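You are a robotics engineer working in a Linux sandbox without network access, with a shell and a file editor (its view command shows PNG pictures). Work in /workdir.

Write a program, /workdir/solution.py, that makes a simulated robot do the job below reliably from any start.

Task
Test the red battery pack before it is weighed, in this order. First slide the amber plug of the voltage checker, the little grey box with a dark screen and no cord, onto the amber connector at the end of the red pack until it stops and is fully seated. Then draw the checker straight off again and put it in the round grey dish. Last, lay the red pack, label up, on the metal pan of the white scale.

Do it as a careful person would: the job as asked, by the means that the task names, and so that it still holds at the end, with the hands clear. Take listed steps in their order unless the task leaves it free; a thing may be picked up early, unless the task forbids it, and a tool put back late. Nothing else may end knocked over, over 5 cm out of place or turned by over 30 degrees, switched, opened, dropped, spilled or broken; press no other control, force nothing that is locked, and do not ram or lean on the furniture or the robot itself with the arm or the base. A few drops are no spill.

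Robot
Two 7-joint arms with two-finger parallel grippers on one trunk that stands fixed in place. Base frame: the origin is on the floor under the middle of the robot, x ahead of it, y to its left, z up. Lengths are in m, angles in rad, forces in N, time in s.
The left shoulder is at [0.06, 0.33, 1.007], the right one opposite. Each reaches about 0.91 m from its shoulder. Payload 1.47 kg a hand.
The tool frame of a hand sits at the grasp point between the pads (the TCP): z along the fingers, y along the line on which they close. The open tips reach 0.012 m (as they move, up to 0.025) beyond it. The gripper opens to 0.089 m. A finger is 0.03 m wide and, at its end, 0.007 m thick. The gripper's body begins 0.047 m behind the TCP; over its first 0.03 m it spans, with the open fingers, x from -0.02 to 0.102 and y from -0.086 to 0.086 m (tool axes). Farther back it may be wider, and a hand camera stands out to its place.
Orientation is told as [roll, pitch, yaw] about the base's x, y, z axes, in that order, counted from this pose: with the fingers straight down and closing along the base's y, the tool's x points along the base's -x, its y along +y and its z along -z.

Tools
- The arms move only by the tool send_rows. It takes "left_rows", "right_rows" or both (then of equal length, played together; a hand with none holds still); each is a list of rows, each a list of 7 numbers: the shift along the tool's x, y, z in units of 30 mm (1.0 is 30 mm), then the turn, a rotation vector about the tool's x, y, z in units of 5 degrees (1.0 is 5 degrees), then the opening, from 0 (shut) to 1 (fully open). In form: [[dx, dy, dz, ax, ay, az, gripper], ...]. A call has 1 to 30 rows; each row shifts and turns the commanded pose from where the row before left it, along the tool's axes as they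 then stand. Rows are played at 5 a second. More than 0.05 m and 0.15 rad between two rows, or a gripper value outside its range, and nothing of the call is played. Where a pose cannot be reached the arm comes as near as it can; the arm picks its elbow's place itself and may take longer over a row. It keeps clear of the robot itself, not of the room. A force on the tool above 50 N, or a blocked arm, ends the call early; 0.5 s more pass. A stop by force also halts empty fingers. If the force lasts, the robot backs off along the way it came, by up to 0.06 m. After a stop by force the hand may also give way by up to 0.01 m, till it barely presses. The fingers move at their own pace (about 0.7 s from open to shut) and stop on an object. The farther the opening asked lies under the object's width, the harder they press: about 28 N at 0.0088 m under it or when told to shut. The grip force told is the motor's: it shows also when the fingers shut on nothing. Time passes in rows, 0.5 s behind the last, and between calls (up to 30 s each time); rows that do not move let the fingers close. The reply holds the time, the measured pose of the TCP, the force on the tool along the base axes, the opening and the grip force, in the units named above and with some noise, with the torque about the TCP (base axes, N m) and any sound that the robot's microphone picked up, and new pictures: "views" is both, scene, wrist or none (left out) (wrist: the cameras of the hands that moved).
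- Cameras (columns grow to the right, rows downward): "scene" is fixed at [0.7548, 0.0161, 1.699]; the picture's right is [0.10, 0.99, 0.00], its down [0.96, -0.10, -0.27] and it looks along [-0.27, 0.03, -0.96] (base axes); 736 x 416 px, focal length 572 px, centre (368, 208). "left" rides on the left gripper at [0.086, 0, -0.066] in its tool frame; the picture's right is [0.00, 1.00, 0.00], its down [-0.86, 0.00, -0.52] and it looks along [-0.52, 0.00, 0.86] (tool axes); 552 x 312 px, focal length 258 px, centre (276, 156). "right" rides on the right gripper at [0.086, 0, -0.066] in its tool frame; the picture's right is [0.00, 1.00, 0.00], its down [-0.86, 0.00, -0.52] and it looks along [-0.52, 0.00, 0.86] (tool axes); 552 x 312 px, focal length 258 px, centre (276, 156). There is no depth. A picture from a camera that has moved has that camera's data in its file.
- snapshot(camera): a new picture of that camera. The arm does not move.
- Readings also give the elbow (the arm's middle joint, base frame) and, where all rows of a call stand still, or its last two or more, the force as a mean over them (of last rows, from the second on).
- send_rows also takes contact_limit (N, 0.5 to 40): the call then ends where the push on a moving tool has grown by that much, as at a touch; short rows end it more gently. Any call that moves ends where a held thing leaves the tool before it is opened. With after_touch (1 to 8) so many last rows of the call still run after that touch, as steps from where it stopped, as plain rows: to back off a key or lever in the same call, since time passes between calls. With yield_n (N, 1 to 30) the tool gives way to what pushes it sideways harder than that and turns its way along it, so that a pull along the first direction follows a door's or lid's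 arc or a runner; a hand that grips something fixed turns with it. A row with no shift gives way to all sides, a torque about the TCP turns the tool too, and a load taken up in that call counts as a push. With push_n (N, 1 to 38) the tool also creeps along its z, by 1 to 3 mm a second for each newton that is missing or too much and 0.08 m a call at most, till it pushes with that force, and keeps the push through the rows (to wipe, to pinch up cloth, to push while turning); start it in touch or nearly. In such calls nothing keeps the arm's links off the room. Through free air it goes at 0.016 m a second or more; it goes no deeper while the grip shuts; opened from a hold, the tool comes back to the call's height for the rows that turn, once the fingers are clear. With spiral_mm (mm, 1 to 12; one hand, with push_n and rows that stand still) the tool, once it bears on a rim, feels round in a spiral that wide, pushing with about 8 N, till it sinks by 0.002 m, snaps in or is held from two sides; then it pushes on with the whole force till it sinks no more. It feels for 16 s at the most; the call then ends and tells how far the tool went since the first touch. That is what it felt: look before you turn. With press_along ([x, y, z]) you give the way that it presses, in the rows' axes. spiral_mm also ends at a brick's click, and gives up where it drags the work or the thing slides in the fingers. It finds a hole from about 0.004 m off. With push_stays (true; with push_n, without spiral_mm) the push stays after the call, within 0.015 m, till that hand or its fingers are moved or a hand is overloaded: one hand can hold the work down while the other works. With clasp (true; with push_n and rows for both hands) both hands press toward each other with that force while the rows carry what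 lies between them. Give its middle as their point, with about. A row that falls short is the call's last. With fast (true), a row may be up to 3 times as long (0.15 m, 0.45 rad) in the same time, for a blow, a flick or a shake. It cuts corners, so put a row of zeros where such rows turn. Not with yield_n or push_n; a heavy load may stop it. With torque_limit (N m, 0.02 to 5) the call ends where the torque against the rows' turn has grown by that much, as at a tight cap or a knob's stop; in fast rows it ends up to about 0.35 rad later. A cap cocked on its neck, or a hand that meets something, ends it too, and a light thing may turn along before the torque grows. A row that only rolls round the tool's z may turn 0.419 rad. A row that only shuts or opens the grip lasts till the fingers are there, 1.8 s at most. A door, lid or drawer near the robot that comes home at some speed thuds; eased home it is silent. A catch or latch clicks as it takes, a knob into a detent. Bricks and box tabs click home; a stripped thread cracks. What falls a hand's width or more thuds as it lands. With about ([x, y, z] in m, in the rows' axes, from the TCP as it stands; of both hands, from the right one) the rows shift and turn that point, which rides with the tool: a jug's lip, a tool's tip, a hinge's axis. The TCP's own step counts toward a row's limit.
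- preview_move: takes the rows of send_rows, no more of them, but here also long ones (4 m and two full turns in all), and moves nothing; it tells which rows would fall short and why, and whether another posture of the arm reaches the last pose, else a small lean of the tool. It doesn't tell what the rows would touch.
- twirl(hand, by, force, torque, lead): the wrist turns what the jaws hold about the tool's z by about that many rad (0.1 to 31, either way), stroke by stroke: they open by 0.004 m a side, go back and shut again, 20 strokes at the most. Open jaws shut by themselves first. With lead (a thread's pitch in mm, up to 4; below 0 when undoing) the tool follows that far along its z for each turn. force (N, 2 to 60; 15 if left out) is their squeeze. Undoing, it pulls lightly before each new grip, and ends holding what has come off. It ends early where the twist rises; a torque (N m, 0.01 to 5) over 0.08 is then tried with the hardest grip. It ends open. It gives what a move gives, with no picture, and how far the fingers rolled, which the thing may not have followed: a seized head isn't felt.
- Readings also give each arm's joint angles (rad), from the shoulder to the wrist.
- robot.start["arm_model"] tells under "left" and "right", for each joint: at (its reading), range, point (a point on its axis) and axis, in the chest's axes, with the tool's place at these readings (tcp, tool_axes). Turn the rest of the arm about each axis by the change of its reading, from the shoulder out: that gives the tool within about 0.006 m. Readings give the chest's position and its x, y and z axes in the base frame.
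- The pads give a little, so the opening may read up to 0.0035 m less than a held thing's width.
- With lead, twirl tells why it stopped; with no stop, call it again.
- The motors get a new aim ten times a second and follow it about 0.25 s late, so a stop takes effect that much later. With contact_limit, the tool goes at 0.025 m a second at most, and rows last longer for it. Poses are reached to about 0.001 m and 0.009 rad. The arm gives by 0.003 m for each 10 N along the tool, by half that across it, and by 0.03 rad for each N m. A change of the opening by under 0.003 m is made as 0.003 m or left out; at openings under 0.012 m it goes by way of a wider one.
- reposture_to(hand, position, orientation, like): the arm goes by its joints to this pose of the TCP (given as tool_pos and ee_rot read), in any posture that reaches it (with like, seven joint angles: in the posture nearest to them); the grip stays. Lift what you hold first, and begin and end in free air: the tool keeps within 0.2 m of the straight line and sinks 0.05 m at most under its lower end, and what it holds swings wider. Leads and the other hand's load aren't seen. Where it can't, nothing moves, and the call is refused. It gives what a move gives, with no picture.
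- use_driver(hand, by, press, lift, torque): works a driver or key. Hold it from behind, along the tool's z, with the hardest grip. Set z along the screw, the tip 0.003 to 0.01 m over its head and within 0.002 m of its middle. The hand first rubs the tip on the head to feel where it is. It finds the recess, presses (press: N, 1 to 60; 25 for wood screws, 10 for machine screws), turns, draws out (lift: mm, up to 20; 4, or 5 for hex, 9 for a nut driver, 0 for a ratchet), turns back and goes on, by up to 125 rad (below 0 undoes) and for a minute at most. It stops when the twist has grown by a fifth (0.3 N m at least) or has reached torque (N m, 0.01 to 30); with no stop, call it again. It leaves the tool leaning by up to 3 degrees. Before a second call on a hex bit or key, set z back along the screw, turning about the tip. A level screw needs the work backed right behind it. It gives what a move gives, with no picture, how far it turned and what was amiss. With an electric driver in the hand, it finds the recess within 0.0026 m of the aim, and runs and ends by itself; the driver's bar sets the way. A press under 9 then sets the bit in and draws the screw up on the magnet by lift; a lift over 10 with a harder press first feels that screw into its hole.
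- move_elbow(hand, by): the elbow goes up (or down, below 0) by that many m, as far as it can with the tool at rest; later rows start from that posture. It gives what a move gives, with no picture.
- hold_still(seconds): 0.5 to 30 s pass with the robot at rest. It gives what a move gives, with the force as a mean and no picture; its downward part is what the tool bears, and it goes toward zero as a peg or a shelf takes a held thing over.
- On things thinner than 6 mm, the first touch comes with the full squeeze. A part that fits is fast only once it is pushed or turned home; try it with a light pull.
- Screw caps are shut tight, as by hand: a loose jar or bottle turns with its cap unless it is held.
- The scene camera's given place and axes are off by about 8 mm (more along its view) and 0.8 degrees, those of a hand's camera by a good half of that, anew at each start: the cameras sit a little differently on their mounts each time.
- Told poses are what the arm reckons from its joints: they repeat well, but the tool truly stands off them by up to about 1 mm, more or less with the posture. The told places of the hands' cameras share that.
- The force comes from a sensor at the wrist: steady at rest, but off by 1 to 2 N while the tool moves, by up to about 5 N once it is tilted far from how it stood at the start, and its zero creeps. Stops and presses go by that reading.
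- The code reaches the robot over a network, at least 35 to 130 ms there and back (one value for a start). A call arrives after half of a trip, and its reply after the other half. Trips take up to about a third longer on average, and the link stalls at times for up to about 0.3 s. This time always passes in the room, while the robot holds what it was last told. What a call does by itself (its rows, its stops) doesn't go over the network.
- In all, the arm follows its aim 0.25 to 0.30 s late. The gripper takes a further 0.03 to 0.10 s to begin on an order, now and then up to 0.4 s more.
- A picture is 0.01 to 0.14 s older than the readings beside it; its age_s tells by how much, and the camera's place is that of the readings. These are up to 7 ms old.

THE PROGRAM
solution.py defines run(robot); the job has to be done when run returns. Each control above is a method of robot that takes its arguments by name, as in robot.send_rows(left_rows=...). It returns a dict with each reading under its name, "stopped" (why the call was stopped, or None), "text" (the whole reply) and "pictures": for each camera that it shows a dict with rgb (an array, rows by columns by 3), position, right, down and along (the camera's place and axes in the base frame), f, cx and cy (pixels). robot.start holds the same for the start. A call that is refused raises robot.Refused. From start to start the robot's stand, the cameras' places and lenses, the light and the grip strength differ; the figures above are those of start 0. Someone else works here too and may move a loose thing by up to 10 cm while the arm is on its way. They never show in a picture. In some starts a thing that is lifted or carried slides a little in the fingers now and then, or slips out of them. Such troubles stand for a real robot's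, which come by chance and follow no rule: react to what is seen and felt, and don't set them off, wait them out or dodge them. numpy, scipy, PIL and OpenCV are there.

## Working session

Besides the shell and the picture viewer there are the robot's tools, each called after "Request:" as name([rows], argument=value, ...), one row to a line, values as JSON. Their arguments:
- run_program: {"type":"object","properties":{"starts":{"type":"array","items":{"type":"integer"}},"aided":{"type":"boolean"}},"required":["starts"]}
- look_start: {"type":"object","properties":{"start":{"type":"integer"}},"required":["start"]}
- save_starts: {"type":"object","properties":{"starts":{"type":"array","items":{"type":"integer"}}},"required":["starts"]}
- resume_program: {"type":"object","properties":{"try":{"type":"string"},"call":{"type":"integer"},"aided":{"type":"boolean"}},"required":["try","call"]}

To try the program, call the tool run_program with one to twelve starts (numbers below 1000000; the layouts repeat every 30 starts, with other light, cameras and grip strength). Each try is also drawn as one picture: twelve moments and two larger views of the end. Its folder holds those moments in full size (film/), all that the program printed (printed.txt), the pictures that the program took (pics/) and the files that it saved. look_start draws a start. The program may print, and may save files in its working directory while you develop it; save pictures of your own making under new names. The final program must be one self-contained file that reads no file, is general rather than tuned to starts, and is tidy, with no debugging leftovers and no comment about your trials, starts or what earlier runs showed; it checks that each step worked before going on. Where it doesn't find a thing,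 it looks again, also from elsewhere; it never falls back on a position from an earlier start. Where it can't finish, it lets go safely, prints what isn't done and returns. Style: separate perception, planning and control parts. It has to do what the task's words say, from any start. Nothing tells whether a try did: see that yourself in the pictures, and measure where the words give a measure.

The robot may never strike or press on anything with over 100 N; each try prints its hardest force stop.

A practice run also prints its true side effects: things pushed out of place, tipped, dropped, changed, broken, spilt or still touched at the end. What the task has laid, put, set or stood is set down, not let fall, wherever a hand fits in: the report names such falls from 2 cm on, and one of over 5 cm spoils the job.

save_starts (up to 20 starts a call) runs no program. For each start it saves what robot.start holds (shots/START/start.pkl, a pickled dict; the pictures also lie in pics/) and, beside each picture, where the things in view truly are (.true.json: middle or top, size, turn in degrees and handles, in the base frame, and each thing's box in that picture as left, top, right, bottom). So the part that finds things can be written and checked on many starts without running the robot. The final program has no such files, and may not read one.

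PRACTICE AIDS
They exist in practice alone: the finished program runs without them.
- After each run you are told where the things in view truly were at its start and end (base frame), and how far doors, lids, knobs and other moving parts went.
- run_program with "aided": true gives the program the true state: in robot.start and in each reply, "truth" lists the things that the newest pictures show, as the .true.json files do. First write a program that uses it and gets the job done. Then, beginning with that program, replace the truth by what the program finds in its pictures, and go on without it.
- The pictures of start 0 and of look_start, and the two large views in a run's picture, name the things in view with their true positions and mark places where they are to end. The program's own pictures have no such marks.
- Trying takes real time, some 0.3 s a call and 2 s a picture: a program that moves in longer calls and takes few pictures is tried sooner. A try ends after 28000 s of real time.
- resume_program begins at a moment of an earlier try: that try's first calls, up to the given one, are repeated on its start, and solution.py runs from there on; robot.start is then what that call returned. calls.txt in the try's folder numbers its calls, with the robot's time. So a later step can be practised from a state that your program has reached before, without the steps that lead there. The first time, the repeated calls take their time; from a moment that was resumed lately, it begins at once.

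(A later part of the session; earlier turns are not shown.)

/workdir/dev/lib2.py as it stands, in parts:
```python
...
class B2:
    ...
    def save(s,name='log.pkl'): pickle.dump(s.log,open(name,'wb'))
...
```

```bash
cd /workdir && cmp solution.py src/final_v5.py && echo same && python dev/verify.py 'runs/036_*' && ls v/seated.png v/ends.png
```

```text
same
v/ends.png
v/seated.png
```

View /workdir/v/seated.png

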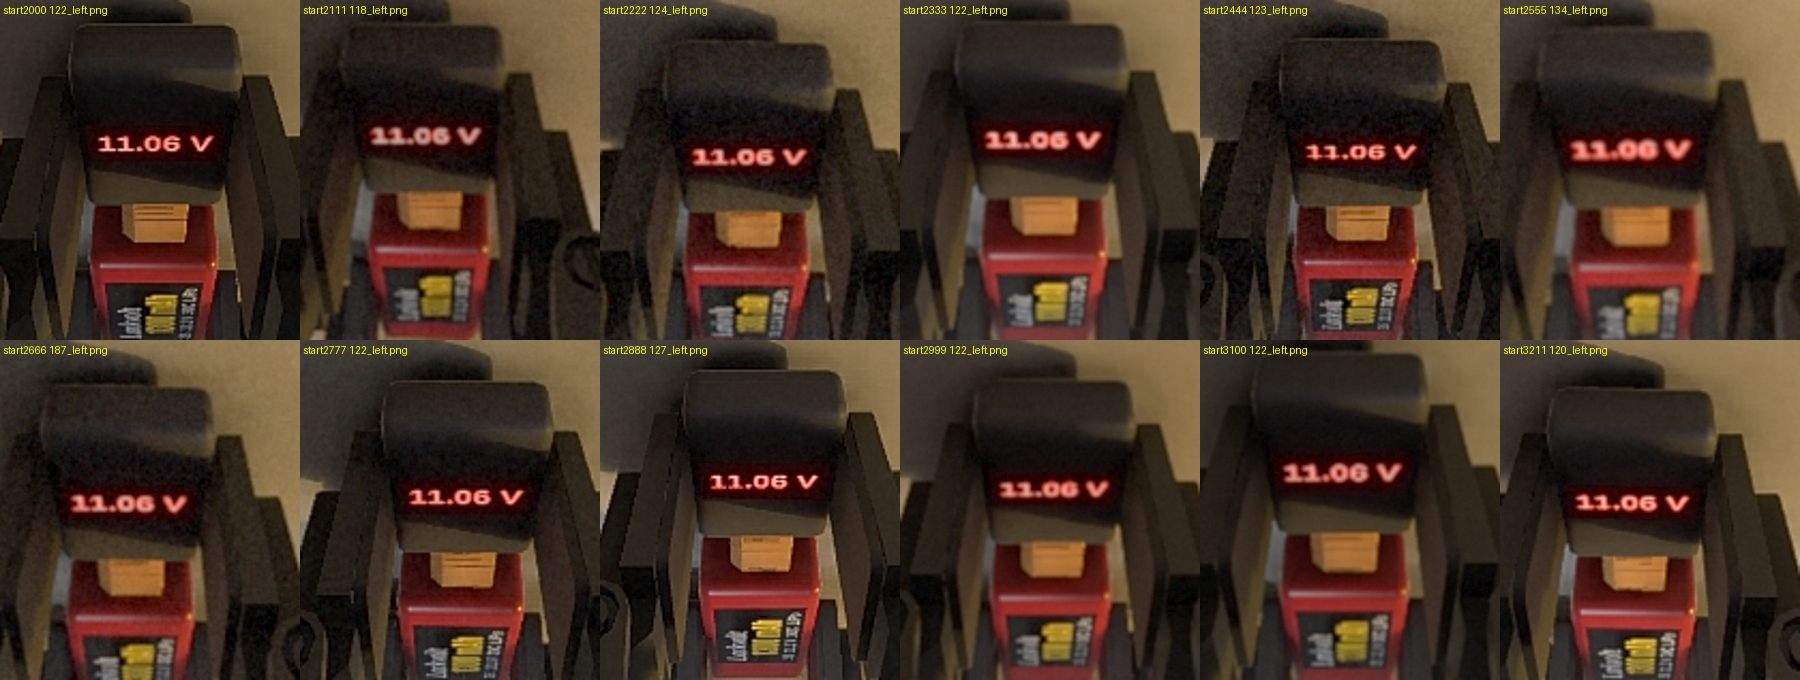

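View /workdir/v/ends.png

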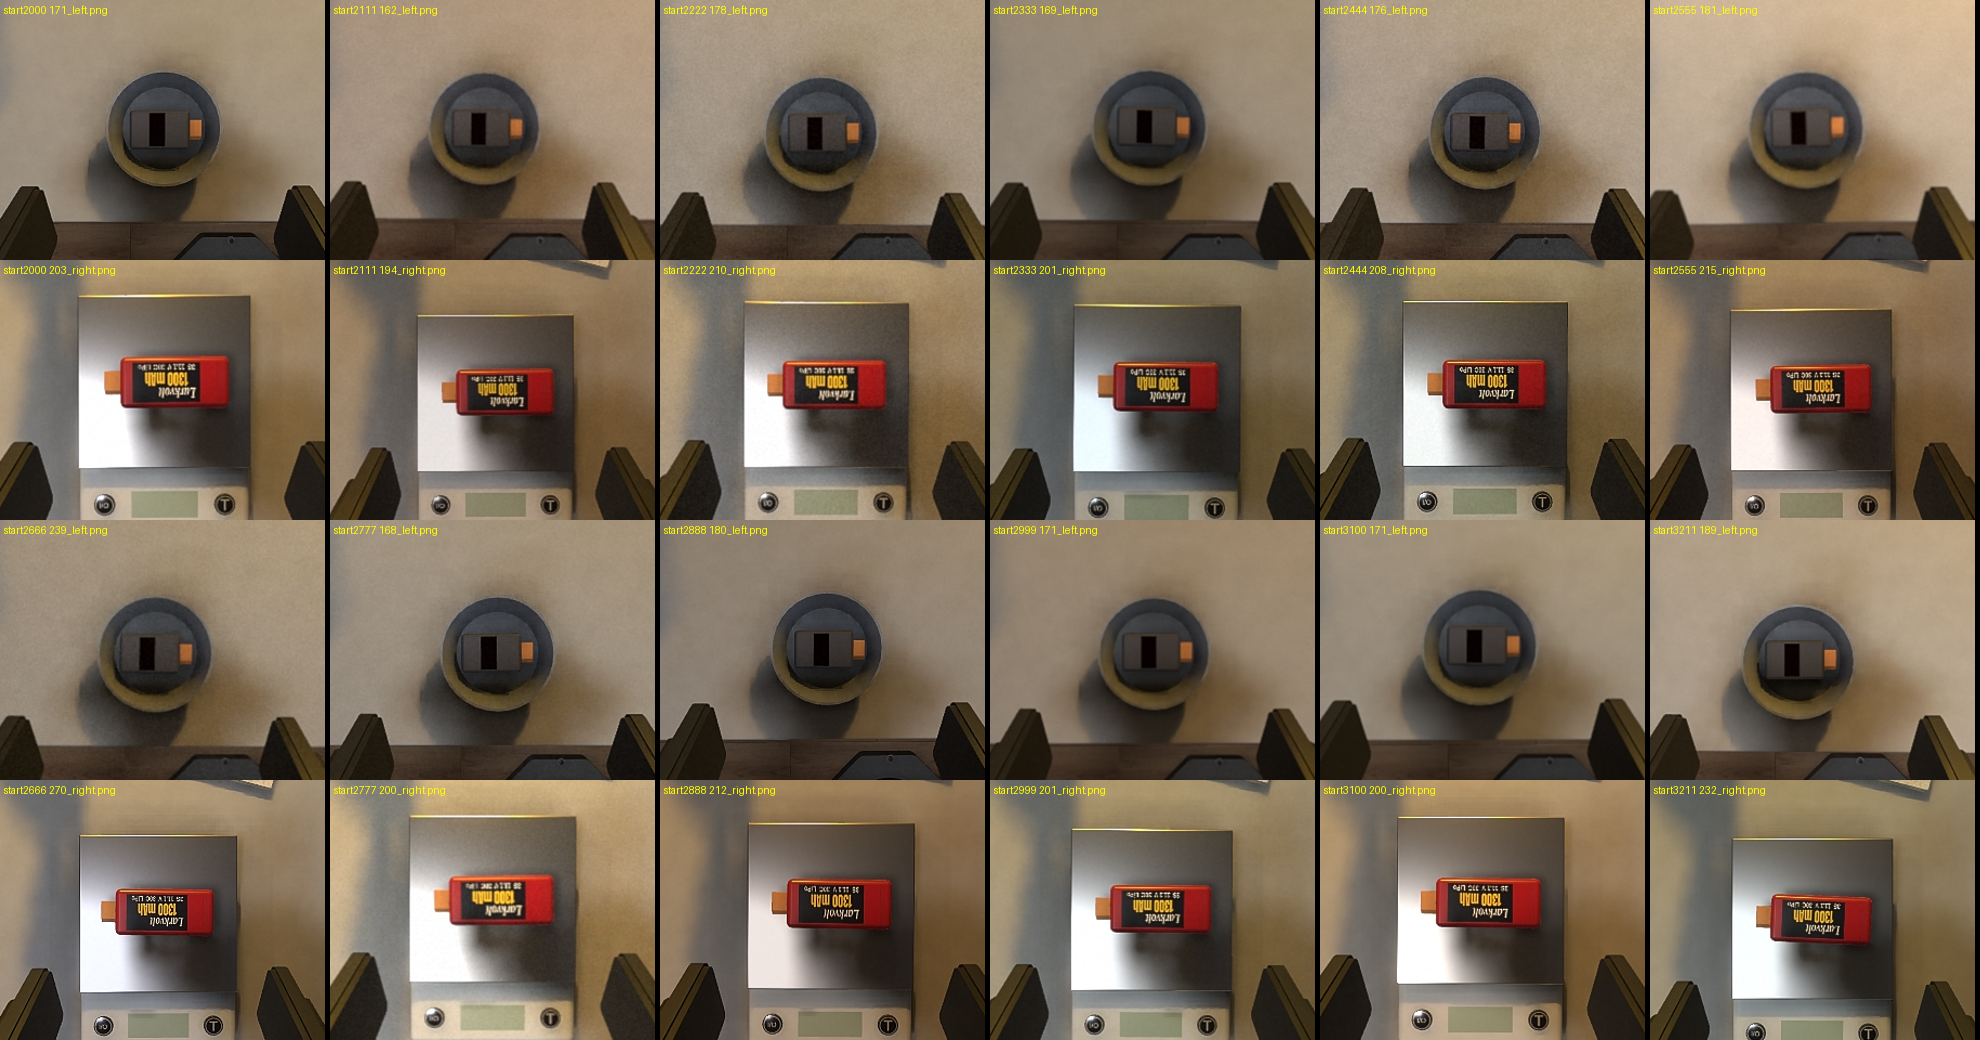

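```bash
cd /workdir && cat dev/verify.py; for d in runs/036_*; do echo "== $d"; cat $d/printed.txt | head -20; done
```

```text
import glob,os,sys,numpy as np
from PIL import Image,ImageDraw
runs=sorted(glob.glob(sys.argv[1]),key=lambda r:int(r.split('start')[-1]))
A=Image.new('RGB',(6*300,2*340)); B=Image.new('RGB',(6*330,4*260))
for i,r in enumerate(runs):
    best=None
    for f in sorted(glob.glob(r+'/pics/*_left.png')):
        a=np.asarray(Image.open(f).convert('RGB')).astype(float)[215:245,250:305]
        g=np.mean((a[...,0]>170)&(a[...,0]>1.4*a[...,1])&(a[...,2]>0.8*a[...,1]))
        d=np.mean(np.asarray(Image.open(f).convert('RGB')).astype(float)[190:212,250:305].max(-1)<110)
        if best is None or g*d>best[0]: best=(g*d,f)
    im=Image.open(best[1]).convert('RGB').crop((206,152,346,312)).resize((300,340),Image.BICUBIC)
    im=Image.fromarray(((np.asarray(im)/255.)**0.7*255).astype('uint8'))
    ImageDraw.Draw(im).text((4,4),r.split('_')[-1]+' '+os.path.basename(best[1]),fill='yellow')
    A.paste(im,((i%6)*300,(i//6)*340))
    for k,side in enumerate(('left','right')):
        f=sorted(glob.glob(r+f'/pics/*_{side}.png'))[-1]
        im=Image.open(f).convert('RGB').crop((126,36,426,276)).resize((325,260),Image.BICUBIC)
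        ImageDraw.Draw(im).text((4,4),r.split('_')[-1]+' '+os.path.basename(f),fill='yellow')
        B.paste(im,((i%6)*330,((i//6)*2+k)*260))
A.save('v/seated.png'); B.save('v/ends.png')
== runs/036_start2000
Done: the pack is tested and on the pan, and the checker is in the dish.
== runs/036_start2111
Done: the pack is tested and on the pan, and the checker is in the dish.
== runs/036_start2222
Done: the pack is tested and on the pan, and the checker is in the dish.
== runs/036_start2333
Done: the pack is tested and on the pan, and the checker is in the dish.
== runs/036_start2444
Done: the pack is tested and on the pan, and the checker is in the dish.
== runs/036_start2555
Done: the pack is tested and on the pan, and the checker is in the dish.
== runs/036_start2666
Setback: the checker does not lie where it was put
Done: the pack is tested and on the pan, and the checker is in the dish.
== runs/036_start2777
Done: the pack is tested and on the pan, and the checker is in the dish.
== runs/036_start2888
Done: the pack is tested and on the pan, and the checker is in the dish.
== runs/036_start2999
Done: the pack is tested and on the pan, and the checker is in the dish.
== runs/036_start3100
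Done: the pack is tested and on the pan, and the checker is in the dish.
== runs/036_start3211
Setback: the red pack slipped out of the fingers
Done: the pack is tested and on the pan, and the checker is in the dish.
```

```bash
cd /workdir && ls runs/036_start3211 runs/036_start2666; ls runs/036_start3211/pics | grep png | tr '\n' ' '; echo; ls runs/036_start2666/pics | grep png | tr '\n' ' '; echo; sed -n 115,195p runs/036_start3211/calls.txt | cut -c1-200
```

```text
runs/036_start2666:
calls.txt
film
film.png
pics
printed.txt
solution.py

runs/036_start3211:
calls.txt
film
film.png
pics
printed.txt
solution.py
000_left.png 000_right.png 000_scene.png 004_scene.png 008_right.png 011_right.png 016_left.png 020_left.png 025_left.png 030_left.png 032_left.png 035_left.png 038_left.png 049_right.png 054_right.png 056_right.png 060_right.png 062_right.png 064_right.png 067_right.png 069_right.png 076_right.png 081_right.png 084_right.png 087_left.png 092_left.png 094_left.png 097_left.png 100_left.png 102_left.png 120_left.png 137_left.png 138_right.png 141_left.png 143_left.png 145_left.png 148_left.png 150_left.png 152_left.png 153_left.png 161_left.png 165_left.png 175_scene.png 178_right.png 181_right.png 186_left.png 189_left.png 194_right.png 198_right.png 200_right.png 203_right.png 206_right.png 208_right.png 210_right.png 212_right.png 214_right.png 216_right.png 220_right.png 221_right.png 228_right.png 232_right.png 234_scene.png 
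000_left.png 000_right.png 000_scene.png 004_scene.png 008_right.png 011_right.png 016_left.png 020_left.png 025_left.png 030_left.png 032_left.png 035_left.png 038_left.png 040_left.png 053_right.png 058_right.png 060_right.png 063_right.png 066_right.png 068_right.png 070_right.png 073_right.png 080_right.png 085_right.png 087_right.png 090_left.png 103_scene.png 106_right.png 110_right.png 115_left.png 118_left.png 123_left.png 128_left.png 130_left.png 133_left.png 135_left.png 139_left.png 148_right.png 153_right.png 155_right.png 157_left.png 162_left.png 164_left.png 167_left.png 169_left.png 171_left.png 187_left.png 205_left.png 206_right.png 209_left.png 211_left.png 213_left.png 215_left.png 217_left.png 219_left.png 222_left.png 223_left.png 225_left.png 227_left.png 228_left.png 236_left.png 239_left.png 243_right.png 246_right.png 248_right.png 250_right.png 252_right.png 254_right.png 256_right.png 258_right.png 259_right.png 267_right.png 270_right.png 272_scene.png 
115 134.8 s snapshot
116 135.0 s snapshot
117 136.4 s send_rows
118 137.4 s send_rows
119 137.5 s snapshot
120 138.9 s send_rows
121 139.0 s snapshot
122 140.3 s send_rows
123 140.4 s snapshot
124 141.8 s send_rows
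125 141.9 s snapshot
126 143.2 s send_rows
127 143.3 s snapshot
128 144.7 s send_rows
129 144.8 s snapshot
130 145.0 s snapshot
131 149.1 s send_rows
132 150.2 s send_rows
133 151.6 s send_rows
134 152.9 s send_rows
135 153.0 s preview_move
136 157.9 s send_rows
137 158.0 s snapshot
138 158.3 s preview_move
139 159.4 s send_rows
140 159.5 s snapshot
141 162.6 s reposture_to
142 164.2 s send_rows
143 165.4 s send_rows
144 166.9 s send_rows
145 168.2 s send_rows
146 169.2 s send_rows
147 171.7 s reposture_to
148 172.6 s reposture_to
149 172.7 s snapshot
150 176.5 s preview_move
151 178.6 s send_rows
152 178.7 s snapshot
153 179.1 s preview_move
154 181.6 s send_rows
155 181.7 s snapshot
156 185.6 s reposture_to
157 185.7 s preview_move
158 188.1 s send_rows
159 188.3 s snapshot
160 188.6 s preview_move
161 189.6 s send_rows
162 189.8 s snapshot
163 192.7 s reposture_to
164 192.9 s preview_move
165 197.5 s send_rows
166 197.6 s snapshot
167 198.9 s send_rows
168 200.0 s send_rows
169 203.1 s send_rows
170 203.2 s snapshot
171 204.5 s send_rows
172 204.6 s snapshot
173 206.1 s send_rows
174 207.1 s send_rows
175 207.3 s snapshot
176 208.6 s send_rows
177 208.7 s snapshot
178 210.9 s send_rows
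179 211.0 s snapshot
180 212.3 s send_rows
181 212.5 s snapshot
182 213.8 s send_rows
183 213.9 s snapshot
184 215.3 s send_rows
185 215.4 s snapshot
186 216.7 s send_rows
187 216.8 s snapshot
188 218.0 s send_rows
189 220.1 s send_rows
190 220.2 s snapshot
191 220.4 s snapshot
192 222.4 s send_rows
193 223.5 s send_rows
194 225.1 s send_rows
195 226.4 s send_rows
```

```bash
cd /workdir && grep -n "does not lie where it was put" -B40 -A10 solution.py | sed -n 1,120p; grep -n "slipped out of the fingers" solution.py
```

```text
1075-        start, height = arm.load_pose, carry_height(world, shape, goal)
1076-        swing = tool_angles(arm.tool_pose_for(goal).R)[0] - tool_angles(arm.pose.R)[0]
1077-        legs = 1 + int(flat_distance(start.p, goal.p) / LONGEST_LEG)
1078-        for share in np.linspace(0, 1, legs + 1):
1079-            arm.rise(height - arm.load_pose.p[2])
1080-            x, y, _ = start.p + share * (goal.p - start.p)
1081-            arm.move_load(Pose.level(x, y, height, start.heading + share * swing))
1082-            self.check_load(arm)
1083-
1084-    def set_down(self, shape, height):
1085-        """Lowers the load till it rests; False, and back up, if that is not about at the height."""
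1086-        arm = self.arm_for[shape]
1087-        start = arm.pose
1088-        touched = arm.lower(arm.load_pose.p[2] - height + 0.008)
1089-        if touched and arm.load_pose.p[2] < height + 0.012:
1090-            self.let_go(arm)
1091-            return True
1092-        arm.move(start, 0.01)
1093-        return False
1094-
1095-    def let_go(self, arm):
1096-        shape = arm.load
1097-        self.world.note_below(arm)
1098-        arm.load = None
1099-        arm.set_opening(min(FULL_OPENING, max(arm.width, shape.width) + 0.007))
1100-        arm.withdraw()
1101-
1102-    def shift(self, shape, place):
1103-        """Moves a block to a place on the bench, unless it lies about there."""
1104-        if self.world.pose(shape).is_near(place, 0.008, 5):
1105-            return
1106-        self.pick(shape, lambda: place)
1107-        self.carry(shape, place)
1108-        if not self.set_down(shape, place.p[2]):
1109-            raise Setback(f"the {shape.name} did not come to rest on the bench")
1110-
1111-    def hold_for_test(self, shape, place):
1112-        """Grips the block from behind, as long as it still lies about at this place."""
1113-        for _ in range(4):
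1114-            if not self.world.pose(shape).is_near(place, 0.02, 12):
1115:                raise Setback(f"the {shape.name} does not lie where it was put")
1116-            if self.try_pick(shape, TEST_GRIPS[shape]):
1117-                return
1118-        raise Setback(f"the {shape.name} could not be held for the test")
1119-
1120-    def deliver(self, shape, holder):
1121-        """Sets the block down in the middle of the dish or the pan, and checks it lies there."""
1122-        arm, world = self.arm_for[shape], self.world
1123-        if arm.load is None and not world.rests_on(shape, holder):
1124-            self.pick(shape, lambda: centred_on(world, shape, holder))
1125-        for _ in range(5):
790:                raise Setback(f"the {arm.load.name} slipped out of the fingers")
```

```bash
cd /workdir && python - <<'E'
from PIL import Image,ImageDraw
def sheet(run,names,out):
    S=Image.new('RGB',(3*552,((len(names)+2)//3)*312))
    for i,n in enumerate(names):
        im=Image.open(f'runs/{run}/pics/{n}.png').convert('RGB').resize((552,312))
        ImageDraw.Draw(im).text((4,4),run+' '+n,fill='yellow')
        S.paste(im,((i%3)*552,(i//3)*312))
    S.save(out)
sheet('036_start3211',['137_left','138_right','153_left','161_left','165_left','175_scene','178_right','181_right','189_left'],'v/s3211.png')
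sheet('036_start2666',['004_scene','035_left','038_left','040_left','087_right','090_left','103_scene','115_left','118_left'],'v/s2666.png')
E
```

```text
(no output)
```

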